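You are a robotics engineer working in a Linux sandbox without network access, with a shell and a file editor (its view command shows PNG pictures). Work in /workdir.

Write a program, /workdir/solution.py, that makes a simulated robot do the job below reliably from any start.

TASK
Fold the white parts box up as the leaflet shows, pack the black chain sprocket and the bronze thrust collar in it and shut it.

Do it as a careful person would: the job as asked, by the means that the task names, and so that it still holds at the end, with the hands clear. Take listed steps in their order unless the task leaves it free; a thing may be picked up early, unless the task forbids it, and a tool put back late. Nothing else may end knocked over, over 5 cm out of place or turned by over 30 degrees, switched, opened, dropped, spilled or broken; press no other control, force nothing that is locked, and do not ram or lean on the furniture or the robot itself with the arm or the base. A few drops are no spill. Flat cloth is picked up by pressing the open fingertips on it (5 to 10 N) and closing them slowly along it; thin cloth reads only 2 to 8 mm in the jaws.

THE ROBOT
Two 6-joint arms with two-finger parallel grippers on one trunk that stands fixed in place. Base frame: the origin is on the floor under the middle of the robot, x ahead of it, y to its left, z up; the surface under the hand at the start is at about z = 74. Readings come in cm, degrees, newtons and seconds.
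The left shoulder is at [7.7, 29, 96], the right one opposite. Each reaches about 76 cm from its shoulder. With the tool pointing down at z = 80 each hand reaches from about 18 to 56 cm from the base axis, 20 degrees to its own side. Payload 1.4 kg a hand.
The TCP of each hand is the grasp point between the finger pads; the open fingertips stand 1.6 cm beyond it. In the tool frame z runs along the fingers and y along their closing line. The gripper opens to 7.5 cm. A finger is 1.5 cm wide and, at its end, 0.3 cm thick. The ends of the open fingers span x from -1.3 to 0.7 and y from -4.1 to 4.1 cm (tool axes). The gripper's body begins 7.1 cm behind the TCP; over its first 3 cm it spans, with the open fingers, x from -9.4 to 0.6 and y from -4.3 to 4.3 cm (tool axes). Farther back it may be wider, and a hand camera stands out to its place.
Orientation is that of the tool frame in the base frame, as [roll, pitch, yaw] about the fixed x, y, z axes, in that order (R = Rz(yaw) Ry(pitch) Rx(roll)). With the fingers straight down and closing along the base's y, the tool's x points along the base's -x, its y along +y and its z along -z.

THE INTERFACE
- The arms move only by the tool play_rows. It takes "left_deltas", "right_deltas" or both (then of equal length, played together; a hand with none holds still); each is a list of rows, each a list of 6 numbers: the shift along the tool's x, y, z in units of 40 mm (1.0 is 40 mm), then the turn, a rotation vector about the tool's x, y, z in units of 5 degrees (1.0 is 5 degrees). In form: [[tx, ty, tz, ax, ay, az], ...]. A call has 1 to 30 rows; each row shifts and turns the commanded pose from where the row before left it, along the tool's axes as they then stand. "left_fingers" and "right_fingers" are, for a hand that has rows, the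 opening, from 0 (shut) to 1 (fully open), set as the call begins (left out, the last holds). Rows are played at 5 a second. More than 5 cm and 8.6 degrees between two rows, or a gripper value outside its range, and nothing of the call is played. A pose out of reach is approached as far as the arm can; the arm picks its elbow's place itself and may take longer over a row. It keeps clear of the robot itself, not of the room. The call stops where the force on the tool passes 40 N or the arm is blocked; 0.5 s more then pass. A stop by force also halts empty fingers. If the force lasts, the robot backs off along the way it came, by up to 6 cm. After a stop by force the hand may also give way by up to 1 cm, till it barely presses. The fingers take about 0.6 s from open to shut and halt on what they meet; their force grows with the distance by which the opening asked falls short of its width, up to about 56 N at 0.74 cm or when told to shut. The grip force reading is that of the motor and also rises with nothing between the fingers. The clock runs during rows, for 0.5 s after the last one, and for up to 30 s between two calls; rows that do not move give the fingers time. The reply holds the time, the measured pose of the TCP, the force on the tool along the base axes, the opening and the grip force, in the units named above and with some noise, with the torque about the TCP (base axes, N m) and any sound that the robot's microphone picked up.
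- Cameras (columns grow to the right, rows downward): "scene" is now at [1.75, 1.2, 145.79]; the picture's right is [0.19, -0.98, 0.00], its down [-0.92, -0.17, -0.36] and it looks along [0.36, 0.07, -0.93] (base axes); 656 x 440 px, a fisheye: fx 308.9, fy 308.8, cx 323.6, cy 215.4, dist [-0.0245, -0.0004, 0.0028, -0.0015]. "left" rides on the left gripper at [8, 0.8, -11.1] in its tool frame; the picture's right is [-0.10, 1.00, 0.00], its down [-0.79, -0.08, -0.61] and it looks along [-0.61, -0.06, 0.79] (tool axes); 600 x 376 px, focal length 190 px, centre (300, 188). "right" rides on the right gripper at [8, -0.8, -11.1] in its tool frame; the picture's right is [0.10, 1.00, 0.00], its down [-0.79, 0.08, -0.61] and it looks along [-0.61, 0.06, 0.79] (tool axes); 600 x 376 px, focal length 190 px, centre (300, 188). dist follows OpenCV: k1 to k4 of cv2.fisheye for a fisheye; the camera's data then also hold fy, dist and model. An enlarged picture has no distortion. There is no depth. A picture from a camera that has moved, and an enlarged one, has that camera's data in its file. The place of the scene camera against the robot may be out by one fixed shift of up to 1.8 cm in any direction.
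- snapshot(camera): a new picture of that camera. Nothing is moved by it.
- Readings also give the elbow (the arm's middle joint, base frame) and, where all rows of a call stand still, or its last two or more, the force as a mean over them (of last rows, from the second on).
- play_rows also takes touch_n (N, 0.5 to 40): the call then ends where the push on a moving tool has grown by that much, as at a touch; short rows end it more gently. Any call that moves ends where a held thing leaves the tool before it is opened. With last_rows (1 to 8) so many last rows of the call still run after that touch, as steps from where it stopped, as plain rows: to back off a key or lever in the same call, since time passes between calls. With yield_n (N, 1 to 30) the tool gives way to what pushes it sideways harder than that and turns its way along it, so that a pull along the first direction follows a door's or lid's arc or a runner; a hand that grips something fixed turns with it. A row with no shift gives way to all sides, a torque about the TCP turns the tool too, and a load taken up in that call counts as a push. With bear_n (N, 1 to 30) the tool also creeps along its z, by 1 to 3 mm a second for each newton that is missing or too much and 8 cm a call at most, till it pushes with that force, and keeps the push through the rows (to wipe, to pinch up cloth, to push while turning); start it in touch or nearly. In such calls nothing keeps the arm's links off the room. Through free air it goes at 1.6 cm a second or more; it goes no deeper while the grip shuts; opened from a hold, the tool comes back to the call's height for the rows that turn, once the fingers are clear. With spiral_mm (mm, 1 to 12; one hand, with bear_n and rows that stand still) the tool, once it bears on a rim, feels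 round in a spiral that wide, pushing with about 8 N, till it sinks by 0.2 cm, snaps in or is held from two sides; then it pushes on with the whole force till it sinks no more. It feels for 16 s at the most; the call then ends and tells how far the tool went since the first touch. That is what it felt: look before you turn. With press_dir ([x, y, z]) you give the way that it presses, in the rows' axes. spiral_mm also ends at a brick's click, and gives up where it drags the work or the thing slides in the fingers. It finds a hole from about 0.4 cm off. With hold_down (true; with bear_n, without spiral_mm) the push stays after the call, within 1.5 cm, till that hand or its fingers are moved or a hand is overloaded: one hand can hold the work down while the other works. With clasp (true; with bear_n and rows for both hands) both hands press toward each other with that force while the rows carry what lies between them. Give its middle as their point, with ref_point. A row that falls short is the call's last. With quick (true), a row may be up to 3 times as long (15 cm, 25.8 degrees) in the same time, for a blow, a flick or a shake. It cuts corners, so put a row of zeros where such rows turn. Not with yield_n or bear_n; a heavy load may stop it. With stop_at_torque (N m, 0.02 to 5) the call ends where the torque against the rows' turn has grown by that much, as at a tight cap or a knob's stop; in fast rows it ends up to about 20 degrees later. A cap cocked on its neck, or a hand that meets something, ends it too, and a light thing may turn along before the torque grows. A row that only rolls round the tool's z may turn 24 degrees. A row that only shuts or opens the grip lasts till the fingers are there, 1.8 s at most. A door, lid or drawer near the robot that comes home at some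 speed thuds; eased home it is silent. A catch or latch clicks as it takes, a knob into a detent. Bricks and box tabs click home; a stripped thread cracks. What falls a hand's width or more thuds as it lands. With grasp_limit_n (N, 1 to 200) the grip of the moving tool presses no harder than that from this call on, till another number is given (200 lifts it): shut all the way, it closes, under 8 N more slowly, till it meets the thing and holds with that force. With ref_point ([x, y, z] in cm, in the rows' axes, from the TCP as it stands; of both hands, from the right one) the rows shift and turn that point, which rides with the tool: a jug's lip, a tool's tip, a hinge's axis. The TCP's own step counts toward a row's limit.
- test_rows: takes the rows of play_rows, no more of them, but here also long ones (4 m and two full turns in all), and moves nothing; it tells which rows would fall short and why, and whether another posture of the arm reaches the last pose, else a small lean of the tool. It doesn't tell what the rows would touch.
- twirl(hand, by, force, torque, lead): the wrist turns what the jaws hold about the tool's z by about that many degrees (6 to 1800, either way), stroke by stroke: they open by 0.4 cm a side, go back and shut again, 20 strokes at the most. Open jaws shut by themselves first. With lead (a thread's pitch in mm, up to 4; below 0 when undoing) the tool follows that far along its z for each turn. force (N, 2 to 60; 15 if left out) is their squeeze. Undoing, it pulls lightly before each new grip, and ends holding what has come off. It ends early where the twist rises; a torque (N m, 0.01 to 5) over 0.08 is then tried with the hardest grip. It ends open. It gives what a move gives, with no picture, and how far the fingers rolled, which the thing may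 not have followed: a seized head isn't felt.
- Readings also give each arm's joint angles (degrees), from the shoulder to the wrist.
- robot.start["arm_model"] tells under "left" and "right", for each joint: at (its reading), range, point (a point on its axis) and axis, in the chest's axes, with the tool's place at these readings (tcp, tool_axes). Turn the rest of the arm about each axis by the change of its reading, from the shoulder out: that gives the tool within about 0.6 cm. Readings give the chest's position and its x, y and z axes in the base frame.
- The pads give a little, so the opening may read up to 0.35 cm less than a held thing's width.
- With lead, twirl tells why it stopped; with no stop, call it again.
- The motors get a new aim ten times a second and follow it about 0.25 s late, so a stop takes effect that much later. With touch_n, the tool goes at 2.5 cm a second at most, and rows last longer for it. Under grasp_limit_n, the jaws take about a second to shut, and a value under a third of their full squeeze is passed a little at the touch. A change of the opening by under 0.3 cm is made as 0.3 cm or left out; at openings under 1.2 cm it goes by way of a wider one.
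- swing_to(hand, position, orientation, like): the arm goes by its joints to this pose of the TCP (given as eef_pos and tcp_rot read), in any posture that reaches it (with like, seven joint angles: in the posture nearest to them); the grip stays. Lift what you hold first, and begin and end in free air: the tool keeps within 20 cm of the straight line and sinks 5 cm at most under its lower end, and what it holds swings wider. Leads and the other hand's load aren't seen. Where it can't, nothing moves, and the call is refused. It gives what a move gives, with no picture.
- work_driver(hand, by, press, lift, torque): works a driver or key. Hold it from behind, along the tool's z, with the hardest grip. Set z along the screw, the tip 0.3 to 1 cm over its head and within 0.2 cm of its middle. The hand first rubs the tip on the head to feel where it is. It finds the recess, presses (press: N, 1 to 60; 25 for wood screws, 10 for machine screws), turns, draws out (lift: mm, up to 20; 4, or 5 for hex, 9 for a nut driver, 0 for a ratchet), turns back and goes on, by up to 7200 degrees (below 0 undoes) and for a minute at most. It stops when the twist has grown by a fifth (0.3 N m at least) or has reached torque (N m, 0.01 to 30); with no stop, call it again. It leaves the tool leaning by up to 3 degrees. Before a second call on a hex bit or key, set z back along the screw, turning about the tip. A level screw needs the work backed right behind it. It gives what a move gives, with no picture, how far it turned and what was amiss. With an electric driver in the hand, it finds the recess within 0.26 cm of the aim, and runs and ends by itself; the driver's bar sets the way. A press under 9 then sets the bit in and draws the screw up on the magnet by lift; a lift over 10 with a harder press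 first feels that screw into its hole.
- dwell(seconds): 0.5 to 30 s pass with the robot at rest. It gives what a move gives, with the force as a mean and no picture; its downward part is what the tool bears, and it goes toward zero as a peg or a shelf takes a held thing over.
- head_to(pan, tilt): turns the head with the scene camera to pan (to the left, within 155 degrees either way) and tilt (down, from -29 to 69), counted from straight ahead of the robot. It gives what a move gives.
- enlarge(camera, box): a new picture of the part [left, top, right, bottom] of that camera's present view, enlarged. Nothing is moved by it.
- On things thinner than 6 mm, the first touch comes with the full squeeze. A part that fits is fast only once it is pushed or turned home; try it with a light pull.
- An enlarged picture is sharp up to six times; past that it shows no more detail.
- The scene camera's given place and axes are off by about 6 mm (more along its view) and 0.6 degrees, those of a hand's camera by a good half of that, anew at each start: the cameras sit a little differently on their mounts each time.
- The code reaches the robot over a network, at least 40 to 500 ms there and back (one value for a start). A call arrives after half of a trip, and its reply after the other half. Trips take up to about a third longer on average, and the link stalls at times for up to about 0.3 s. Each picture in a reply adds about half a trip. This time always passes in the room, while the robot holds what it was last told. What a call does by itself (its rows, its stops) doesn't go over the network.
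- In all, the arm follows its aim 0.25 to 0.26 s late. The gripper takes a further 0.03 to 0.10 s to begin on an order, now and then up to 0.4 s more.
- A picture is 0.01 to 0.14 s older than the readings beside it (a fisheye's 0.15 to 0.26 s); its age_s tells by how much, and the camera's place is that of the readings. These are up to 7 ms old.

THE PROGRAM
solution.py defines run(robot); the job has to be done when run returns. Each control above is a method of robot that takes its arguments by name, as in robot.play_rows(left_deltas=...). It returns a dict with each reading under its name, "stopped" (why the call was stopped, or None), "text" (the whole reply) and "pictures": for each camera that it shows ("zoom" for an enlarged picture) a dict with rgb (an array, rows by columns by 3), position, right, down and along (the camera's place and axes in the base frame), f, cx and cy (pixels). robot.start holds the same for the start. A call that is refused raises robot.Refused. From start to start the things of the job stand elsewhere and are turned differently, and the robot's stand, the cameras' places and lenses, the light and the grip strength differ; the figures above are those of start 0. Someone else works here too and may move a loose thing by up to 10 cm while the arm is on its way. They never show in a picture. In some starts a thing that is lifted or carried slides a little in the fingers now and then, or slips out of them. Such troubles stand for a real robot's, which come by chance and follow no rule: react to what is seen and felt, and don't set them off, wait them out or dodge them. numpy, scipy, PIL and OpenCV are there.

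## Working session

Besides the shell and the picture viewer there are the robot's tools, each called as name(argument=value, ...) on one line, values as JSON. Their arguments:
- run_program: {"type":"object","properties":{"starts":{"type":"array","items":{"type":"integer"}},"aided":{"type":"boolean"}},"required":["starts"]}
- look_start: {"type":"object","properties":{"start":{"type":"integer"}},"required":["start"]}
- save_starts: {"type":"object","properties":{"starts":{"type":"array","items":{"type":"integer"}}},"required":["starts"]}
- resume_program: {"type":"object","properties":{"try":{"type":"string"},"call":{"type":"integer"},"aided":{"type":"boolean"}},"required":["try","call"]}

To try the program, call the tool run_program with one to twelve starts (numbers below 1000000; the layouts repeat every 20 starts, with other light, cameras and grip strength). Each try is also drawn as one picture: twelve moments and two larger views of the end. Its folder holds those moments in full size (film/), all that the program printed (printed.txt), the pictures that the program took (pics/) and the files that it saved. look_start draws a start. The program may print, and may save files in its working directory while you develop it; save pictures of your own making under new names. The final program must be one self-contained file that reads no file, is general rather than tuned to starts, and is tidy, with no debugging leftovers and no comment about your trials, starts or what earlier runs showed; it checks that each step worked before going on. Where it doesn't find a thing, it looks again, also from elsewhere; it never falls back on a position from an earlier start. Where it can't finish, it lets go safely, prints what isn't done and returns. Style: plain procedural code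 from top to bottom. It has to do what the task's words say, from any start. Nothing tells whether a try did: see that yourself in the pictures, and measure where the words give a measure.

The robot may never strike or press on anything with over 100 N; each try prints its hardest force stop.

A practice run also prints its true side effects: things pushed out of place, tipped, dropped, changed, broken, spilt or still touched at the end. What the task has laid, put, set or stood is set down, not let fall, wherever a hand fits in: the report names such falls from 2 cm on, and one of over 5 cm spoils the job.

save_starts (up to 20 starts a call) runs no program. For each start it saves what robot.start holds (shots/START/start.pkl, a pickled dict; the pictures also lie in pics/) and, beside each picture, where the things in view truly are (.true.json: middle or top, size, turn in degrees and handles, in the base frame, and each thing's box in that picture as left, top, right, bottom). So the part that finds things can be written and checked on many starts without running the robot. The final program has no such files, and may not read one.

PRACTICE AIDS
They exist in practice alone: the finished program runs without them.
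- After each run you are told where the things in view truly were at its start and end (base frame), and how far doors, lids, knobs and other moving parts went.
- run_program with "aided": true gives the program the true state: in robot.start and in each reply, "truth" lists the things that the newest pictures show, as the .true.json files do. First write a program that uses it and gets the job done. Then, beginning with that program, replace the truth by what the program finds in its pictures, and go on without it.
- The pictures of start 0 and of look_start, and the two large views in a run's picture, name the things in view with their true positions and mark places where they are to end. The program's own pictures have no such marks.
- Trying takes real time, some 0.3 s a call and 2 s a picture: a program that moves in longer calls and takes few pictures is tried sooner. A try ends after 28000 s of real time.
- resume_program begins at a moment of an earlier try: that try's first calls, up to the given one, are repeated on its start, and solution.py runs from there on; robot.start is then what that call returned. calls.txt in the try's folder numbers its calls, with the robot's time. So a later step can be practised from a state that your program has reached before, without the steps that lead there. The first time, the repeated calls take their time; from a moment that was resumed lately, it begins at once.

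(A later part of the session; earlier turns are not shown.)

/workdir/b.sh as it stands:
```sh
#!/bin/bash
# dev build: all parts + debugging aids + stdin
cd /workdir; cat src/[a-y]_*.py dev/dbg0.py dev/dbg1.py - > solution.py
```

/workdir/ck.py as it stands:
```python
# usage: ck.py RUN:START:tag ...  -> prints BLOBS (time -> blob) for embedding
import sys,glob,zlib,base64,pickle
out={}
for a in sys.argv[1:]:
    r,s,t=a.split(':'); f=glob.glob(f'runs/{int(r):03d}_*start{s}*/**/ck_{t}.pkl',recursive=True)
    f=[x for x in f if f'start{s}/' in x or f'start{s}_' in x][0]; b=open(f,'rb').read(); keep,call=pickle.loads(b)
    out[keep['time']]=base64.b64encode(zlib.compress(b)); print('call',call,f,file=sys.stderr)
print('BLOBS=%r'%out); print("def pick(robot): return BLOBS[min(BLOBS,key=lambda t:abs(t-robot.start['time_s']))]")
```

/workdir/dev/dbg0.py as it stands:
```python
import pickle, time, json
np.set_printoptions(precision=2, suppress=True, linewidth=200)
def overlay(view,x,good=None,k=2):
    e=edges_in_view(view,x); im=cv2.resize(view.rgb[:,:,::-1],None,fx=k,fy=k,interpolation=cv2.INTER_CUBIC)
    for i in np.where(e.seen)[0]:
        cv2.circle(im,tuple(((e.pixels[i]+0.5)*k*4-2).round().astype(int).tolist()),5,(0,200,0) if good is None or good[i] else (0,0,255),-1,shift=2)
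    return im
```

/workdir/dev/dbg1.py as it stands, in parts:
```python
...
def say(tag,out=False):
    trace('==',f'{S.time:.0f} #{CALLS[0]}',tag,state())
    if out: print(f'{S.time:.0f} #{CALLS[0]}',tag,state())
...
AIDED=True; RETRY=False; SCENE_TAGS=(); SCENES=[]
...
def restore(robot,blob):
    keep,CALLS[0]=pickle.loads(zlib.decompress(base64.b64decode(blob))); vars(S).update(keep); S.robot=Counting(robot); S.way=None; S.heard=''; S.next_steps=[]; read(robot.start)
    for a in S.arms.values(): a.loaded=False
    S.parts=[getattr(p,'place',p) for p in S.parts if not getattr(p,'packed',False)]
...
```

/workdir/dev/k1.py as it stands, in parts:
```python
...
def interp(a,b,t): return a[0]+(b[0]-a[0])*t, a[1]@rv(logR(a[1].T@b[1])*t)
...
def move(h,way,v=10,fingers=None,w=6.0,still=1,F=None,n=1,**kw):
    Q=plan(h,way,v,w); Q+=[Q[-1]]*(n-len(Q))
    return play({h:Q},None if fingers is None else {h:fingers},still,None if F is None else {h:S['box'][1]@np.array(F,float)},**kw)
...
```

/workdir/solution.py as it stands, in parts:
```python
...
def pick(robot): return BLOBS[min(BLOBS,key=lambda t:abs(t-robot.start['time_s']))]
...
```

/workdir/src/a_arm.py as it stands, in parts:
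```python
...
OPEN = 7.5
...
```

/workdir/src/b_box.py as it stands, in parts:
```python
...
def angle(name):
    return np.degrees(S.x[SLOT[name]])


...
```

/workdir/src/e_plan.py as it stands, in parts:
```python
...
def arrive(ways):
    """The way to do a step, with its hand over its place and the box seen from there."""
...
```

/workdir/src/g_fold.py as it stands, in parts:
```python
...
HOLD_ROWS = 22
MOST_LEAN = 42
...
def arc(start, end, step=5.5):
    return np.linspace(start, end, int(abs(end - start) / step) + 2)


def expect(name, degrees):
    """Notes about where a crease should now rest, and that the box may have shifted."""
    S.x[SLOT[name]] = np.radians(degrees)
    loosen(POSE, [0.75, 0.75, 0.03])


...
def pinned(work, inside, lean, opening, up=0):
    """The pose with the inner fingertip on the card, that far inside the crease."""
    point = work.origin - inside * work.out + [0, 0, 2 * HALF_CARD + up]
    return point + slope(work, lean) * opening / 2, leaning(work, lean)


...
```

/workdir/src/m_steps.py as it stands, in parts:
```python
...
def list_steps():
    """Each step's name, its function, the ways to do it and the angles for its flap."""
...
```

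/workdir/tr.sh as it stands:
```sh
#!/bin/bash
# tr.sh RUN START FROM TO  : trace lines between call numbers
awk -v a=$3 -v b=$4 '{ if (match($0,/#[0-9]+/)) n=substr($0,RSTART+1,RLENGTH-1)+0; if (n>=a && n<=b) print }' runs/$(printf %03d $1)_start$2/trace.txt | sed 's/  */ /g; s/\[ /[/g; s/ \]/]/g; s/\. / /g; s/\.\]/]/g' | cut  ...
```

```bash
cd /workdir; cat src/d_vision.py; cat tmp/prstat.py; cat tmp/sub.py; ls tmp; df -h . | tail -1
```

```text
# ---------------------------------------------------------------- seeing the box

def make_view(name, picture):
    """A picture, its camera's data and the state of the arms as it was taken."""
    red, green, blue = np.moveaxis(picture["rgb"].astype(np.float32), 2, 0)
    return SimpleNamespace(
        name=name, rgb=picture["rgb"], dist=picture.get("dist"),
        white=cv2.GaussianBlur(np.maximum(np.minimum(green, blue) - 0.5 * red, 0), (0, 0), 0.6),
        f=np.array([picture["f"], picture.get("fy", picture["f"])]),
        centre=np.array([picture["cx"], picture["cy"]]) - 0.5,
        p=np.array(picture["position"], float),
        R=Rotation.from_matrix(np.array([picture[k] for k in ("right", "down", "along")]).T).as_matrix(),
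        arms={arm.hand: (arm.q, arm.sent - arm.q, arm.opening) for arm in S.arms.values()})


def link_angles(arm, q, pull, x):
    """Where the links truly are when the motors read q and are pulled that far further."""
    return q + x[MOUNT[arm.hand]][:6] + sag(arm, q) - BACKLASH * np.clip(pull, -0.03, 0.03)


def turning(axes, pivots):
    """Twists (turn, then shift of the origin) of rotations about these lines."""
    return np.c_[axes, np.cross(pivots, axes)]


def shifting(axes):
    return np.c_[0 * axes, axes]


def camera_pose(view, x):
    """The camera's true place and axes, and how each entry of the estimate would move it."""
    twists, mount = np.zeros((len(x), 6)), x[MOUNT[view.name]][-6:]
    if view.name == "scene":
        eye, axes, frame = view.p + mount[:3], matrix(mount[3:]) @ view.R, np.eye(3)
        twists[PLAY] = np.r_[shifting(frame) * 5, turning(frame, eye) * 0.05]
    else:
        arm, (q, pull, _) = S.arms[view.name], view.arms[view.name]
        _, _, p, R = forward(arm, q)
        points, joint_axes, tcp, frame = forward(arm, link_angles(arm, q, pull, x) + x[PLAY])
        eye = tcp + frame @ ((view.p - p) @ R + mount[:3])
        axes = frame @ matrix(mount[3:]) @ R.T @ view.R
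        twists[PLAY] = twists[MOUNT[view.name]][:6] = turning(joint_axes, points)
    twists[MOUNT[view.name]][-6:] = np.r_[shifting(frame.T), turning(frame.T, eye)]
    return eye, axes, twists


def project(view, eye, axes, points):
    x, y, z = np.moveaxis((points - eye) @ axes, -1, 0)
    if view.dist is None:
        scale = 1 / np.maximum(z, 0.1)
    else:
        r = np.maximum(np.hypot(x, y), 1e-9)
        t = np.arctan2(r, z)
        scale = t * np.polyval([*view.dist[::-1], 1], t * t) / r
    return np.stack([x * scale, y * scale], -1) * view.f + view.centre


def sample(image, pixels):
    return map_coordinates(image, [pixels[..., 1], pixels[..., 0]], order=1, mode="nearest")


def in_plain_view(view, x, eye, points, pixels):
    """Which points lie in the picture and are hidden by neither arm."""
    height, width = view.white.shape
    free = np.all((pixels > 4) & (pixels < [width - 5, height - 5]), -1) & ~behind_fingers(view, pixels)
    rays = (points - eye) / norm(points - eye)[..., None]
    for hand, (q, pull, opening) in view.arms.items():
        if hand != view.name:
            centres, radii = balls(S.arms[hand], link_angles(S.arms[hand], q, pull, x), opening)
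            along = np.clip(rays @ (centres - eye).T, 0, norm(points - eye)[..., None])
            free &= np.all(norm(centres - eye) ** 2 - along ** 2 > (radii + 0.8) ** 2, -1)
    return free


def behind_fingers(view, pixels):
    """Which pixels of a hand's camera its own gripper may fill."""
    rows, across = pixels[..., 1], abs(pixels[..., 0] - 300)
    if view.name == "scene":
        return np.zeros(rows.shape, bool)
    half_width = np.interp(rows, [150, 200, 240, 275, 376], [12, 38, 70, 125, 135])
    opening = view.arms[view.name][2]
    between = (rows < 238) & (across < 6.3 * opening - 8)
    return (rows > 150) & (across < half_width + 9 * opening) & ~between


def panels_on_rays(frames, eye, points, margin):
    """Whether another panel lies before, or behind, each rim point as seen from the eye."""
    before, behind = np.zeros((2, len(points)), bool)
    for k, (R, t) in enumerate(zip(*frames[:2])):
        start, rays = (eye - t) @ R, (points - eye) @ R
        reach = -start[2] / np.where(abs(rays[:, 2]) < 1e-6, 1e-6, rays[:, 2])
        outline = np.array(PANELS[NAMES[k]][3])
        sides = np.roll(outline, -1, axis=0) - outline
        outward = sides[:, ::-1] * [1, -1] / norm(sides)[:, None]
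        beyond = (start + rays * reach[:, None])[:, :2] @ outward.T - (outline * outward).sum(1)
        hit = (beyond.max(1) < margin) & (EDGE_PANEL != k) & (reach > 0)
        before |= hit & (reach < 1)
        behind |= hit & (reach >= 1)
    return before, behind


def edges_in_view(view, x, doubtful=()):
    """The rims that should show as steps from white to dark, but for those that doubtful creases move."""
    frames, (eye, axes, twists) = panel_frames(x), camera_pose(view, x)
    R = frames[0][EDGE_PANEL]
    points = np.einsum("nij,nj->ni", R, EDGE) + frames[1][EDGE_PANEL]
    outward, to_eye = np.einsum("nij,nj->ni", R, EDGE_OUT), (eye - points) / norm(eye - points)[:, None]
    face = R[:, :, 2] * np.sign(np.where(EDGE_FOLDED, (to_eye * R[:, :, 2]).sum(1), EDGE[:, 2]))[:, None]
    face_on, cut_on = (to_eye * face).sum(1), (to_eye * outward).sum(1)
    darkward = outward * face_on[:, None] - face * cut_on[:, None]
    rounded = points + 1.1 * HALF_CARD * darkward * (EDGE_FOLDED / norm(darkward))[:, None]
    pixels = project(view, eye, axes, points)
    slopes = np.stack([project(view, eye, axes, points + 0.01 * e) - pixels for e in np.eye(3)], -1) * 100
    along = np.einsum("nij,nj->ni", slopes, np.cross(face, outward))
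    across = along[:, ::-1] * [1, -1] / (norm(along)[:, None] + 1e-9)
    across *= np.sign(np.einsum("ni,nij,nj->n", across, slopes, darkward))[:, None]
    gradient = np.einsum("ni,nij->nj", across, slopes)
    cut_width = -2 * HALF_CARD * (gradient * face).sum(1)
    beside = 2.5 * gradient / (norm(gradient)[:, None] ** 2 + 1e-9)
    hidden = panels_on_rays(frames, eye, rounded, 0.15)[0]
    covered, backed = panels_on_rays(frames, eye, rounded + beside, 0.15)
    white = (face_on > 0.15) | panels_on_rays(frames, eye, points - beside, -0.15)[1]
    on_table = eye[0] + to_eye[:, 0] * (eye[2] - TABLE) / -np.maximum(to_eye[:, 2], 0.01) > S.table_edge + 2
    clear = ~hidden & ~covered & ~MOVES[:, [NAMES.index(name) for name in doubtful]].any(1)[EDGE_PANEL]
    lit = ~EDGE_FOLDED | (face[:, 2] > 0.5) | (points[:, 2] > TABLE + 5.4)
    outline = clear & (face_on > 0.15) & ~backed & on_table & lit
    seen = (outline | clear & white & (cut_width > 1.5) & ~EDGE_FOLDED) & ((points - eye) @ axes[:, 2] > 2)
    seen &= in_plain_view(view, x, eye, points, pixels)
    box = np.zeros_like(twists)
    box[:2], box[2:17] = shifting(np.eye(3)[:2]), turning(*frames[2:])
    wrench = np.c_[np.cross(points, gradient), gradient]
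    jacobian = wrench @ (box - twists).T
    jacobian[:, CREASES] *= MOVES[EDGE_PANEL, 1:]
    return SimpleNamespace(seen=seen, outline=outline, points=points, outward=outward, pixels=pixels,
                           across=across, jacobian=jacobian)


def find_steps(view, pixels, across, reach):
    """The offset and height of the best step from white to dark within reach of each pixel."""
    half = max(2, int(reach / 2))
    offsets = np.arange(-2 * reach - half, 2 * reach + half + 1) * 0.5
    line, along = pixels[:, None] + across[:, None] * offsets[:, None], across[:, None, ::-1] * [1, -1]
    profiles = np.mean([sample(view.white, line + k * along) for k in (-2, 0, 2)], 0)
    kernel = np.r_[np.ones(half), 0, -np.ones(half)] / half
    steps = np.lib.stride_tricks.sliding_window_view(profiles, len(kernel), axis=1) @ kernel
    offsets = offsets[half:-half]
    best = np.clip((steps * (1 - 0.3 * (offsets / reach) ** 2)).argmax(1), 1, len(offsets) - 2)
    low, peak, high = (steps[np.arange(len(best)), best + k] for k in (-1, 0, 1))
    return offsets[best] + np.clip(0.25 * (low - high) / np.minimum(low - 2 * peak + high, -1e-6), -0.5, 0.5), peak


def fit(view, x, prior, covariance, reaches, doubtful=()):
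    """Moves the estimate x until the edges lie on the picture's. Also tells which of them do."""
    trust = np.linalg.inv(covariance)
    for reach in reaches:
        edges = edges_in_view(view, x, doubtful)
        offset, height = find_steps(view, edges.pixels, edges.across, reach)
        found = edges.seen & (height > max(8, 0.3 * np.percentile(np.r_[0, height[edges.seen]], 80)))
        J, change = edges.jacobian, np.zeros(len(x))
        for scale in np.maximum(0.5, reach * 0.5 * 0.7 ** np.arange(5)):
            weight = 0.15 * found / (1 + ((offset - J @ change) / scale) ** 2) ** 2 / scale ** 2
            information = (J.T * weight) @ J + trust
            change = np.linalg.solve(information, (J.T * weight) @ offset + trust @ (prior - x))
        x = x + change
    return x, np.linalg.inv(information), edges.seen, found & (abs(offset - J @ change) < 1)


def start_estimate(x, y, yaw):
    hand = np.r_[np.radians([2, 2, 2, 2.5, 2.5, 2.5]), 0.35, 0.3, 0.4, np.radians([0.4] * 3)]
    S.x = np.r_[x, y, yaw, np.zeros(50)]
    S.cov = np.diag(np.r_[2, 2, 0.05, [0.002] * 14, hand, hand, [1.2] * 3, [0.012] * 3, [1] * 6] ** 2)


def loosen(slots, spread):
    """Makes the estimate that much less sure of these entries."""
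    S.cov[slots, slots] += np.diag(np.broadcast_to(np.square(spread), np.shape(S.x[slots])))


def fingertip_pixel(view, expected):
    """The apex of the dark finger that points up the picture near this pixel, or None."""
    corner = np.round(expected).astype(int) - 16
    patch = view.rgb[corner[1]:corner[1] + 36, corner[0]:corner[0] + 33, 0].astype(np.float32)
    patch = cv2.GaussianBlur(cv2.resize(patch, None, fx=4, fy=4, interpolation=cv2.INTER_CUBIC), (0, 0), 2)
    finger, ground = np.percentile(patch[-8:], 10), np.median(patch)
    labels = cv2.connectedComponents((patch < (finger + ground) / 2).astype(np.uint8))[1]
    rows, columns = np.nonzero(labels == labels[-1, patch[-1].argmin()])
    if ground < 1.6 * finger or rows.min() < 4 or np.sum(rows == rows.min() + 12) > 28:
        return None
    return corner + (np.array([columns[rows < rows.min() + 5].mean(), rows.min() - 0.5]) - 1.5) / 4


def fit_fingertips(view):
    """Places a hand's camera against its own fingertips."""
    arm, slots = S.arms[view.name], np.r_[MOUNT[view.name]][6:]
    _, _, p, R = forward(arm, link_angles(arm, *view.arms[arm.hand][:2], S.x) + S.x[PLAY])
    for side in (-1, 1):
        tip = p + R @ (APEX * [1, side, 1] + [0, side * arm.opening / 2, 0])
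        expected, *moved = [project(view, *camera_pose(view, x)[:2], tip)
                            for x in [S.x, *(S.x + 1e-4 * np.eye(len(S.x))[slots])]]
        found = fingertip_pixel(view, expected)
        if found is not None:
            J = np.zeros((2, len(S.x)))
            J[:, slots] = (moved - expected).T / 1e-4
            gain = S.cov @ J.T @ np.linalg.inv(J @ S.cov @ J.T + 0.4 ** 2 * np.eye(2))
            S.x, S.cov = S.x + gain @ (found - expected), S.cov - gain @ J @ S.cov


APEX = np.array([0.6, 0.15, 1.6])


def search_pose(view, x, shift, turn, step, doubtful=()):
    """Tries the box in all places this near to x; gives the one where its outline shows best."""
    edges, (eye, axes, _) = edges_in_view(view, x, doubtful), camera_pose(view, x)
    chosen = np.nonzero(edges.outline & ((EDGE_PANEL > 0) | (step < 0.6)))[0][::2]
    rim = edges.points[chosen] - [*x[:2], 0]
    outward = edges.outward[chosen] * np.where(EDGE_PANEL[chosen] > 0, 0.8 * step, 0.24)[:, None]
    rows, columns = np.indices(view.white.shape)
    light = np.pad(np.log(view.white + 5), 1, constant_values=np.nan)
    light[1:-1, 1:-1][behind_fingers(view, np.stack([columns, rows], -1))] = np.nan
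    steps = np.arange(-(shift // step), shift // step + 1) * step
    places = np.stack(np.meshgrid(steps, steps, [0]), -1).reshape(-1, 1, 3)
    best, pose = -np.inf, x[POSE]
    for yaw in np.arange(-(turn // (3 * step)), turn // (3 * step) + 1) * 3 * step:
        sides = []
        for side in (-1.3, 1):
            points = (rim + side * outward) @ spin(2, np.radians(yaw)).T + places + [*x[:2], 0]
            pixels = np.clip(project(view, eye, axes, points) + 1.5, 0, np.array(light.shape[::-1]) - 1).astype(int)
            sides.append(light[pixels[..., 1], pixels[..., 0]])
        score = np.nansum(np.clip(sides[0] - sides[1], -0.2, 0.4) - 0.1, 1) - 0.05 * norm(places[:, 0])
        if score.max() - 0.01 * abs(yaw) > best:
            best, pose = score.max() - 0.01 * abs(yaw), x[POSE] + places[score.argmax(), 0] + [0, 0, np.radians(yaw)]
    return np.r_[pose, x[3:]]


def search_angles(view, x, ranges):
    """Tries these creases at all angles in their ranges; gives the estimate where the edges show best."""
    grid = list(product(*[np.linspace(low, high, int((high - low) / 3) + 1) for low, high in ranges.values()]))
    trials, heights = np.tile(x, (len(grid), 1)), []
    trials[:, [SLOT[name] for name in ranges]] = np.radians(grid)
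    for trial in trials:
        edges = edges_in_view(view, trial)
        offset, height = find_steps(view, edges.pixels[edges.seen], edges.across[edges.seen], 3)
        heights.append(height * np.exp(-(offset / 2.5) ** 2))
    full = 0.7 * np.percentile(np.concatenate(heights + [[15]]), 90)
    scores = [np.sum(np.clip(height / full, 0, 1) - 0.4) for height in heights]
    return trials[np.argmax(scores - 1.5 * abs(trials - x).sum(1))]


def forget(slots, spread):
    S.cov[slots] = S.cov[:, slots] = 0
    loosen(slots, spread)


def match(view, creases, cov, roughly):
    """A new estimate that suits the picture, with the share of the edges that it finds."""
    x, prior, cov = S.x.copy(), S.x.copy(), cov.copy()
    if roughly:
        x = fit(view, search_pose(view, x, 6, 9, 0.75), prior, cov, (16, 12))[0]
    elif cov[0, 0] > 0.5:
        x = search_pose(view, x, min(5, 2 * cov[0, 0] ** 0.5), 100 * cov[2, 2] ** 0.5, 0.5, creases)
    x = fit(view, x, prior, cov, (9, 5, 3), creases)[0]
    for wall in dict.fromkeys(lineage(name)[-2] for name in creases):
        x = search_angles(view, x, {name: creases[name] for name in creases if wall in lineage(name)})
    for slot in map(SLOT.get, creases):
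        prior[slot] = x[slot]
        cov[slot] = cov[:, slot] = 0
        cov[slot, slot] = 0.01
    x, cov, seen, good = fit(view, x, prior, cov, (4, 3, 2))
    return SimpleNamespace(x=x, cov=cov, good=good, share=good.sum() / max(seen.sum(), 50))


def see(view, creases, roughly=False):
    """Updates the estimate from a picture; creases gives ranges for those whose angles are in doubt."""
    S.x[PLAY] = 0
    forget(PLAY, np.radians([0.1, 0.1, 0.1, 0.25, 0.25, 0.25]))
    loosen(CREASES, 0.02 * (S.x[CREASES] > 0.1))
    best = match(view, creases, S.cov, roughly)
    if best.share < 0.8:
        loosen(POSE, [1.5, 1.5, 0.07])
        best = max(best, match(view, creases, S.cov, roughly), key=lambda found: found.share)
    if best.share < (0.55 if angle("front") > 45 else 0.68):
        return False
    S.x, S.cov, S.good, S.share = best.x, best.cov, best.good, best.share
    return True
import re,glob,sys
rows=[]
def nums(s): return [float(x) for x in re.findall(r'-?\d+\.?\d*',s)]
for f in sorted(sum([glob.glob(f'runs/{r}_start*/trace.txt') for r in sys.argv[1:]],[])):
    L=open(f).read().split('\n'); cur={}
    for l in L:
        m=re.match(r'#(\d+) (\w+:\d+) (\w) \[(.*?)\] d \[(.*?)\] F \[(.*?)\] op (\S+) g (\S+)(.*)',l)
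        if m:
            n,tag,h,a,d,F,op,g,st=m.groups()
            if tag=='pin:3': cur={}
            cur[tag]=dict(n=int(n),h=h,a=nums(a),d=nums(d),F=nums(F),op=float(op),g=float(g),st=dict((k,int(v)) for k,v in re.findall(r'(\S+)=(-?\d+)',st)),stop='STOP' in st)
        m=re.match(r'== \d+ #\d+ prise (\S+) (\w) \d+(.*)',l)
        if m and 'prise:7' in cur:
            nm=m.group(1); k=1 if nm in('inner','flap') else 0; sg=-1 if nm in('inner','s-','w-') else 1
            cre={'inner':13.84,'flap':27.49,'s':7.65,'w':7.22}[nm if k else nm[0]]
            P=lambda t:sg*(cur[t]['a'][k]+cur[t]['d'][k])-cre
            res=dict(re.findall(r'(\S+)=(-?\d+)',m.group(3))).get(nm,0)
            A=lambda t:cur[t]['st'].get(nm,0)
            p,c,e,z=cur['pin:3'],cur['prise:7'],cur['prise:10'],cur['prise:12']
            rows.append((A('pin:3'),f"{f[5:-10]:12} {nm:5} {p['h']} from {A('pin:3'):2} F {p['F'][2]:3.0f} z {p['a'][2]+p['d'][2]:4.1f} | in {P('pin:3')-p['op']/2:4.1f}>{P('prise:7')-c['op']/2:4.1f}>{P('prise:10')-e['op']/2:4.1f} out {P('pin:3')+p['op']/2:4.1f}>{P('prise:7')+c['op']/2:4.1f} op {c['op']:.1f}>{e['op']:.1f}>{z['op']:.1f} ang {A('prise:7')} {A('prise:10')} {A('prise:12')} => {res}"))
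for a,r in rows:
    if a<4: print(r)
print()
for a,r in sorted(rows):
    if a>=4: print(r)
def sub(p,*pairs):
    s=open(p).read()
    for a,b in zip(pairs[::2],pairs[1::2]):
        assert s.count(a)==1,(p,a,s.count(a)); s=s.replace(a,b)
    open(p,'w').write(s)
def between(p,a,b,new):
    s=open(p).read(); i=s.index(a); j=s.index(b,i) if b else len(s); open(p,'w').write(s[:i]+new+s[j:])
a.png
ac.py
all.sh
an.py
an2.py
an3.py
an4.py
an5.py
an6.py
b.png
cal.pkl
cal1.py
cal2.py
dr.py
dr2.py
dry_0.txt
dry_1.txt
dry_10.txt
dry_11.txt
dry_12.txt
dry_13.txt
dry_14.txt
dry_15.txt
dry_16.txt
dry_17.txt
dry_18.txt
dry_19.txt
dry_2.txt
dry_3.txt
dry_4.txt
dry_5.txt
dry_6.txt
dry_7.txt
dry_8.txt
dry_9.txt
e.py
e1.py
e_prise.py
ears.py
f.sh
f1.py
f2.py
f3.py
fitout.py
g.py
g.sh
g_fold_sweep.py
in1.py
lay.py
lid.py
lid2.py
m0.png
m1.png
new.txt
o1
o2
old.txt
old_fold.py
ops1.py
ops2.py
ops3.py
ops4.py
plate.py
prstat.py
prstat2.py
r.py
r1.py
rect.py
room.json
run_all.py
run_from.py
run_lid.py
run_lid2.py
run_lid3.py
run_lid4.py
run_r2.py
run_r3.py
run_r4.py
run_r5.py
run_roll.py
s1.py
slot.py
steps.py
sub.py
sv.py
t1.py
t2.py
t3.py
t4.py
t5.py
t6.py
t7.py
top.py
tri.py
v1.py
v2.py
v3.py
v4.py
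v5.py
x1.py
z.py
/dev/vda        252G  2.1G   80G   3% /
```

```bash
cd /workdir; ./tr.sh 49 1 76 140 190
```

```text
#76 pin:3 l [-0 -16 -0] d [-0.1 0.1 0.1] F [0 3 25] op 7.45 g 0 B[38.8, 20.3, 74.2],-2,0
#77 prise:7 l [-0 -15.7 -0] d [0 -0.7 0] F [1 -4 19] op 5.90 g 11 B[38.8, 20.2, 74.2],-2,0
#78 prise:10 l [-0 -16.2 0.5] d [-0.2 -0.3 -0.1] F [2 -6 19] op 5.88 g 10 top=3 inner=3 B[38.8, 20.2, 74.2],-2,0
#79 prise:12 l [-0 -15.2 2] d [-0.1 -0.3 -0.2] F [1 -4 20] op 5.34 g 9 top=8 inner=39 B[38.8, 20.3, 74.2],-2,0
#80 prise:13 l [-0 -15.2 2] d [0 -0.2 0] F [1 -3 16] op 5.32 g 9 top=7 inner=41 B[38.8, 20.4, 74.2],-2,0
#81 prise:14 l [-0 -16.3 2.5] d [0 -0.2 0.1] F [-1 -1 2] op 7.46 g 0 inner=19 B[38.8, 20.4, 74.2],-2,0
#82 prise:15 l [-0 -16.9 5.3] d [-0.1 0.1 -0.6] F [-3 3 -0] op 7.50 g 0 inner=19 B[38.8, 20.5, 74.2],-2,0
== 150 #82 prise inner l 172 inner=19 B[38.8, 20.5, 74.2],-2,0
#83 rise:5 l [-0 -16.9 8] d [0.4 -0.1 -0.1] F [0 1 -3] op 7.50 g 0 inner=19 B[38.8, 20.5, 74.2],-2,0
#84 travel:9 l [-0 -15.6 10.1] d [0.1 0 0.3] F [-5 5 -1] op 7.50 g 0 inner=19 B[38.8, 20.5, 74.2],-2,0
 look 12 #85 l ok=True 172/1.00 dpose [-0.7 1.1] 1.4 {} 1.5s inner=19 B[38.8, 20.5, 74.2],-2,0
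== 152 #85 CHECKPOINT 1 inner=19 B[38.8, 20.5, 74.2],-2,0
#86 travel:9 l [9.4 0 10.1] d [0.1 0.2 -0.4] F [6 -1 -0] op 7.50 g 0 inner=19 B[38.8, 20.5, 74.2],-2,0
 look 13 #87 l ok=True 131/0.98 dpose [-0.7 1.2] 1.4 {} 0.3s inner=19 B[38.8, 20.5, 74.2],-2,0
#88 pin:2 l [9.9 0 1] d [-0 0.1 0.4] F [-1 -0 2] op 7.50 g 0 inner=19 B[38.8, 20.5, 74.2],-2,0
#89 pin:3 l [9.9 0 -0] d [-0.7 0.3 -0.2] F [-3 -0 25] op 7.45 g 0 inner=19 B[38.8, 20.5, 74.2],-2,0
#90 prise:7 l [9.7 0 -0] d [0.5 0.2 -0.2] F [2 -1 17] op 5.77 g 9 inner=19 B[38.9, 20.5, 74.1],-2,0
#91 prise:10 l [10.1 0 0.5] d [-0.3 0.3 -0.4] F [7 -1 19] op 5.74 g 8 inner=19 s+=8 B[38.9, 20.5, 74.1],-2,0
#92 prise:12 l [9.1 0 2.1] d [-2.2 0.4 -1.9] F [-1 2 24] op 2.00 g 0 inner=19 B[38.6, 20.7, 74.1],-1,0
#93 prise:13 l [9.1 0 2.1] d [-2.3 0.5 -1.9] F [-4 1 19] op 0.00 g 2 inner=19 B[38.7, 20.7, 74.1],-1,0
#94 prise:14 l [10.2 0 2.5] d [0 0.5 0.2] F [-1 0 3] op 7.48 g 0 inner=19 B[38.7, 20.7, 74.1],-2,0
#95 prise:15 l [10.8 0 5.3] d [0.3 -0.1 0.3] F [-5 0 1] op 7.50 g 0 inner=19 B[38.7, 20.7, 74.2],-2,0
== 179 #95 prise s+ l 172 inner=19 B[38.7, 20.7, 74.2],-2,0
#96 rise:5 l [10.7 0 8] d [0.4 -0.1 -0.1] F [0 -1 -2] op 7.50 g 0 inner=19 B[38.7, 20.7, 74.2],-2,0
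#97 travel:9 l [9.4 0 10.1] d [0.1 -0 0.2] F [-6 1 -0] op 7.50 g 0 inner=19 B[38.7, 20.7, 74.2],-2,0
 look 14 #98 l ok=True 133/0.98 dpose [-0.9 1.1] 1.9 {'s+': -2.8} 1.4s inner=19 B[38.7, 20.7, 74.2],-2,0
#99 pin:2 l [9.9 0 1] d [0 -0.1 0.2] F [1 -0 2] op 7.50 g 0 inner=19 B[38.7, 20.7, 74.2],-2,0
#100 pin:3 l [9.9 0 -0] d [-0.4 0.1 -0.1] F [-3 -1 25] op 7.45 g 0 inner=19 B[38.7, 20.7, 74.2],-2,0
#101 prise:7 l [9.7 0 -0] d [0.6 0.2 -0.1] F [5 -1 18] op 5.83 g 12 inner=19 B[38.8, 20.7, 74.1],-1,0
#102 prise:10 l [10.1 0 0.5] d [-0.3 0.1 -0.3] F [5 -1 18] op 5.80 g 10 inner=19 s+=8 B[38.7, 20.7, 74.1],-1,0
#103 prise:12 l [9.1 0 2.1] d [-1.8 0.4 -1.7] F [-2 1 24] op 2.64 g 0 inner=19 B[38.5, 20.8, 74.1],-1,0
#104 prise:13 l [9.1 0 2.1] d [-2.2 0.5 -1.9] F [-1 2 16] op 0.00 g 41 inner=19 B[38.6, 20.8, 74.1],-1,0
#105 prise:14 l [10.2 0 2.5] d [0.1 0.4 0.3] F [-0 -1 1] op 7.48 g 0 inner=19 B[38.6, 20.8, 74.1],-1,0
#106 prise:15 l [10.7 0 5.3] d [0.3 0.4 0.2] F [-5 -0 0] op 7.50 g 0 inner=19 B[38.6, 20.9, 74.2],-1,0
== 202 #106 prise s+ l 172 inner=19 B[38.6, 20.9, 74.2],-1,0
#107 rise:5 l [10.7 0 8] d [0.4 0.4 -0.1] F [0 -1 -3] op 7.50 g 0 inner=19 B[38.6, 20.9, 74.2],-1,0
#108 travel:9 l [9.4 0 10.1] d [-0.1 0.1 0.1] F [-7 0 -1] op 7.50 g 0 inner=19 B[38.6, 20.9, 74.2],-1,0
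 look 15 #109 l ok=True 129/0.99 dpose [-0.9 1.1] 1.5 {'s+': -2.0} 1.5s inner=19 B[38.6, 20.9, 74.2],-1,0
#110 pin:2 l [9.9 0 1] d [-0 0 0.1] F [0 -1 2] op 7.50 g 0 inner=19 B[38.6, 20.9, 74.2],-1,0
#111 pin:3 l [9.9 0 -0] d [-0.4 0.2 -0.1] F [-4 -0 26] op 7.45 g 0 inner=19 B[38.6, 20.9, 74.2],-1,0
#112 prise:7 l [9.7 0 -0] d [0.5 0.2 -0.1] F [3 0 18] op 6.04 g 9 inner=19 B[38.7, 20.8, 74.1],-1,0
#113 prise:10 l [10.1 0 0.5] d [-0.3 0.2 -0.3] F [6 -0 19] op 6.01 g 7 inner=19 s+=8 B[38.7, 20.8, 74.1],-1,0
#114 prise:12 l [9.1 0 2.1] d [-2.6 0.5 -2.2] F [-3 2 23] op 0.00 g 0 inner=19 B[38.6, 20.9, 74.1],0,0
#115 prise:13 l [9.1 0 2.1] d [-2.1 0.4 -1.8] F [-3 1 19] op 0.01 g 0 inner=19 B[38.6, 21.0, 74.1],0,0
#116 prise:14 l [10.1 0 2.5] d [0.1 0.4 0.3] F [0 -0 1] op 7.48 g 0 inner=19 B[38.6, 21.0, 74.1],0,0
#117 prise:15 l [10.7 0 5.3] d [0.2 0.1 0] F [-6 -1 0] op 7.50 g 0 inner=19 B[38.6, 21.0, 74.2],0,0
== 227 #117 prise s+ l 172 inner=19 B[38.6, 21.0, 74.2],0,0
#118 rise:5 l [10.7 0 8] d [0.3 0.4 -0.2] F [-0 0 -2] op 7.50 g 0 inner=19 B[38.6, 21.0, 74.2],0,0
#119 travel:9 l [9.4 0 10.1] d [0 0.3 0.1] F [-6 -0 -1] op 7.50 g 0 inner=19 B[38.6, 21.0, 74.2],0,0
 look 16 #120 l ok=True 129/0.99 dpose [-0.9 1.2] 1.1 {'s+': -2.3} 1.2s inner=19 B[38.6, 21.0, 74.2],0,0
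#121 pin:2 l [9.9 0 1] d [-0 0.2 0] F [-1 -0 2] op 7.50 g 0 inner=19 B[38.6, 21.0, 74.2],0,0
#122 pin:3 l [9.9 0 -0] d [-0.6 0.4 -0.2] F [-2 -1 25] op 7.45 g 0 inner=19 B[38.6, 21.0, 74.2],0,0
#123 prise:7 l [9.7 0 -0] d [0.6 0.3 -0.1] F [3 -1 17] op 5.86 g 11 inner=19 B[38.6, 21.0, 74.1],0,0
#124 prise:10 l [10.1 0 0.5] d [-0.2 0.3 -0.3] F [6 1 20] op 5.81 g 10 inner=19 s+=8 B[38.6, 20.9, 74.1],0,0
#125 prise:12 l [9.1 0 2.1] d [-1.9 0.6 -1.8] F [-1 1 23] op 2.23 g 0 inner=19 B[38.4, 21.0, 74.1],0,0
#126 prise:13 l [9.1 0 2.1] d [-2.1 0.6 -1.9] F [-4 1 19] op 0.00 g 41 inner=19 B[38.5, 21.1, 74.1],0,0
#127 prise:14 l [10.2 0 2.5] d [0.2 0.7 0.3] F [-1 0 2] op 7.46 g 0 inner=19 B[38.5, 21.1, 74.1],0,0
#128 prise:15 l [10.7 0 5.3] d [0.2 0.3 -0] F [-5 0 0] op 7.50 g 0 inner=19 B[38.5, 21.1, 74.2],0,0
== 251 #128 prise s+ l 172 inner=19 B[38.5, 21.1, 74.2],0,0
#129 rise:5 l [10.7 0 8] d [0.4 0.3 -0.1] F [-1 -1 -2] op 7.50 g 0 inner=19 B[38.5, 21.1, 74.2],0,0
#130 travel:9 l [9.4 0 10.1] d [0.1 0.2 0.1] F [-7 -0 -0] op 7.50 g 0 inner=19 B[38.5, 21.1, 74.2],0,0
 look 17 #131 l ok=True 127/1.00 dpose [-0.9 1.2] 1.7 {'s+': -2.4} 1.4s inner=19 B[38.5, 21.1, 74.2],0,0
#132 pin:2 l [9.9 0 1] d [-0.1 0.4 -0.1] F [0 -1 2] op 7.50 g 0 inner=19 B[38.5, 21.1, 74.2],0,0
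#133 pin:3 l [9.9 0 -0] d [-0.6 0.5 -0.2] F [-3 -1 26] op 7.45 g 0 inner=19 B[38.5, 21.1, 74.2],0,0
#134 prise:7 l [9.7 0 -0] d [0.6 0.4 -0.2] F [4 -1 19] op 5.71 g 10 inner=19 B[38.6, 21.1, 74.1],0,0
#135 prise:10 l [10.1 0 0.5] d [-0.1 0.6 -0.3] F [7 -1 19] op 5.68 g 8 inner=19 s+=8 B[38.6, 21.1, 74.1],0,0
 >> stopped in row 9 (left hand): the arm was blocked (hand on something outside); the commanded pose is now the measured one
#136 prise:12 l [9.1 0 2.1] d [-0.9 0.4 -0.8] F [1 -0 1] op 1.94 g 0 inner=19 s+=6 B[38.1, 21.2, 74.2],0,0
#137 prise:13 l [9.1 0 2.1] d [-2.3 0.7 -1.9] F [-4 4 22] op 0.00 g 29 inner=19 s+=6 B[37.9, 21.3, 74.2],0,0
#138 prise:14 l [10.2 0 2.5] d [0 0.5 0.2] F [-3 1 6] op 7.46 g 0 inner=19 s+=6 B[38.0, 21.2, 74.1],0,0
#139 prise:15 l [10.7 0 5.3] d [-0.4 -0.1 -0.7] F [-5 -0 1] op 7.50 g 0 inner=19 s+=6 B[38.0, 21.2, 74.2],0,0
== 276 #139 prise s+ l 172 inner=19 s+=6 B[38.0, 21.2, 74.2],0,0
#140 rise:5 l [10.7 0 8] d [-0.1 -0.1 -0.7] F [-0 -1 -2] op 7.50 g 0 inner=19 s+=6 B[38.0, 21.2, 74.2],0,0
```

```bash
cd /workdir; cat > tmp/e_prise.py <<'EOF'
def pin(work, inside, lean, force):
    move(work.arm, [pinned(work, inside, lean, OPEN, up) for up in (6, 1)], opening=OPEN)
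    move(work.arm, [pinned(work, inside, lean, OPEN)], speed=1.2, force=[0, 0, -force], rows=8)
def prise(work, most):
    arm, start = work.arm, angle(work.name)
    reach = work.length * np.cos(np.radians(start))
    inside, lean = OPEN - 0.55 - reach, np.interp(start, [0, 15], [-5, -1])
    pin(work, inside, lean, 23)
    narrowest = np.cos(np.radians([MOST_LEAN, most - MOST_LEAN])) @ [inside, work.length]
    move(arm, [pinned(work, inside, lean, OPEN - 0.55)], rows=6, opening=narrowest, grasp_limit_n=7)
    gap = max(arm.opening, work.length + 0.5)
    inside = gap - reach
    move(arm, [pinned(work, inside, 4, gap - 0.1)], turn_speed=5)
    move(arm, [pinned(work, inside, 12, gap - 0.2)], turn_speed=15)
    poses = [pinned(work, inside, x, gap - x / 60) for x in arc(12, MOST_LEAN)]
    move(arm, poses, force=[0, 0, -19])
    move(arm, poses[-1:], force=[0, 0, -14], rows=HOLD_ROWS)
    move(arm, [pinned(work, inside, 36, OPEN)], opening=OPEN, force=[0, 0, -4], rows=3)
    move(arm, [pinned(work, inside, 15, OPEN, 4)], force=[0, 0, 0])
    expect(work.name, 25)
def run(robot):
    global AIDED; AIDED=False
    restore(robot,pick(robot)); ways=list_steps()[1][2]
    with suppress(Failed): prise(arrive(ways),172)
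    say('end',True)
EOF
(python3 ck.py 49:1:1; cat tmp/e_prise.py) | ./b.sh
```

```text
call 85 runs/049_start1/ck_1.pkl
```

resume_program(try="049_start1", call=85, aided=true)

```text
start 1: the program ran to its end; ended at 171 s after 8 calls; force stops 0; side effects: none; picture: runs/062_start1/film.png
truly, at the start (base frame, cm): white parts box middle [43.1, 10.2, 74.1], turned 0.0 degrees; black chain sprocket middle [53.2, -16.7, 74.8], turned -79.0 degrees; white parts box inside top [43.1, 10.4, 74.3], turned 0.0 degrees; bronze thrust collar middle [38.2, -13.8, 74.8], turned 54.0 degrees; white parts box left lid wing middle [33.9, 30.9, 74.1], turned to 0.0 degrees (shut 90.0, open 0.0); white parts box lid flap middle [43.3, 40.0, 74.1], turned to 0.0 degrees (shut 90.0, open 0.0); white parts box lid middle [43.2, 30.5, 74.1], turned to 0.0 degrees (shut 90.0, open 0.0); white parts box left back ear middle [32.8, 20.5, 74.1], turned to 0.0 degrees (shut 90.0, open 0.0); white parts box back wall middle [43.2, 20.6, 74.1], turned to -0.0 degrees (shut 90.0, open 0.0); white parts box right lid wing middle [52.5, 30.8, 74.1], turned to 0.0 degrees (shut 90.0, open 0.0); white parts box left side middle [32.7, 10.3, 74.1], turned to -0.0 degrees (shut 90.0, open 0.0); white parts box right back ear middle [53.6, 20.4, 74.1], turned to 0.0 degrees (shut 90.0, open 0.0)
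truly, at the end (base frame, cm): white parts box middle [38.6, 20.6, 74.2], turned -1.0 degrees; black chain sprocket middle [49.5, -33.1, 74.8], turned -98.0 degrees; white parts box inside top [38.6, 20.8, 74.3], turned -1.0 degrees; bronze thrust collar middle [39.3, -33.7, 74.8], turned 26.0 degrees; white parts box right side middle [49.0, 20.4, 74.2], turned to 2.1 degrees (shut 90.0, open 0.0); white parts box right back ear middle [49.3, 30.6, 74.3], turned to 0.0 degrees (shut 90.0, open 0.0); white parts box right front ear middle [48.8, 10.1, 74.3], turned to 0.0 degrees (shut 90.0, open 0.0); white parts box back wall middle [38.9, 31.0, 74.2], turned to 0.0 degrees (shut 90.0, open 0.0); white parts box front wall middle [38.4, 10.2, 74.2], turned to 0.0 degrees (shut 90.0, open 0.0); white parts box wall top middle [38.3, 7.1, 74.2], turned to 1.0 degrees (shut 90.0, open 0.0); white parts box left side middle [28.2, 20.8, 74.2], turned to 0.0 degrees (shut 90.0, open 0.0); white parts box inner wall middle [38.3, 4.2, 75.1], turned to 19.2 degrees (shut 90.0, open 0.0); white parts box left back ear middle [28.5, 31.1, 74.2], turned to 0.0 degrees (shut 90.0, open 0.0); white parts box right lid wing middle [48.4, 41.0, 74.2], turned to 0.0 degrees (shut 90.0, open 0.0); white parts box left front ear middle [28.0, 10.6, 74.2], turned to 0.1 degrees (shut 90.0, open 0.0); white parts box lid middle [39.1, 40.9, 74.1], turned to -0.0 degrees (shut 90.0, open 0.0)
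truly, parts that move: white parts box left lid wing turns from 90 (shut) to 0 (open) degrees: 0 at the start, 0 to 0 on the way, 0 at the end; white parts box lid flap turns from 90 (shut) to 0 (open) degrees: 0 at the start, 0 to 0 on the way, 0 at the end; white parts box lid turns from 90 (shut) to 0 (open) degrees: 0 at the start, 0 to 0 on the way, -0 at the end; white parts box left back ear turns from 90 (shut) to 0 (open) degrees: 0 at the start, 0 to 0 on the way, 0 at the end; white parts box back wall turns from 90 (shut) to 0 (open) degrees: -0 at the start, -0 to -0 on the way, 0 at the end; white parts box right lid wing turns from 90 (shut) to 0 (open) degrees: 0 at the start, 0 to 0 on the way, 0 at the end; white parts box left side turns from 90 (shut) to 0 (open) degrees: -0 at the start, -0 to -0 on the way, 0 at the end; white parts box right back ear turns from 90 (shut) to 0 (open) degrees: 0 at the start, 0 to 0 on the way, 0 at the end
171 #93 end inner=19 s+=2 B[38.6, 20.6, 74.2],-1,0
```

```bash
cd /workdir; ./tr.sh 62 1 0 200
```

```text
 >> taken
#86 travel:9 l [9.4 0 10.1] d [-0 0.2 -0.5] F [6 -2 1] op 7.50 g 0 inner=19 B[38.8, 20.5, 74.2],-2,0
 look 0 #87 l ok=True 124/0.94 dpose [-0.7 1.2] 1.4 {} 0.1s inner=19 B[38.8, 20.5, 74.2],-2,0
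#88 pin:1 l [9.9 0 1] d [-0.1 0.2 0.3] F [-0 -0 2] op 7.50 g 0 inner=19 B[38.8, 20.5, 74.2],-2,0
#89 pin:2 l [9.9 0 -0] d [-0.7 0.3 -0.2] F [-2 1 25] op 7.45 g 0 inner=19 B[38.8, 20.5, 74.2],-2,0
#90 prise:6 l [9.7 0 -0] d [0.6 0.2 -0.2] F [3 -0 18] op 5.54 g 11 inner=19 B[38.9, 20.5, 74.1],-2,0
#91 prise:9 l [10.1 0 0.5] d [-0.2 0.3 -0.4] F [6 -1 18] op 5.52 g 10 inner=19 s+=8 B[38.9, 20.5, 74.1],-2,0
#92 prise:10 l [10 0 0.9] d [-0.3 0.3 -0.4] F [6 -1 18] op 5.50 g 8 inner=19 s+=16 B[38.8, 20.5, 74.1],-2,0
 >> stopped in row 8 (left hand): the arm was blocked (hand on something outside); the commanded pose is now the measured one
#93 prise:12 l [7.8 0.4 0.9] d [0 0 0] F [-0 -0 1] op 1.25 g 0 STOP inner=19 s+=2 B[38.6, 20.6, 74.2],-1,0
== 171 #93 end inner=19 s+=2 B[38.6, 20.6, 74.2],-1,0
PRINT #93 171 #93 end inner=19 s+=2 B[38.6, 20.6, 74.2],-1,0
```

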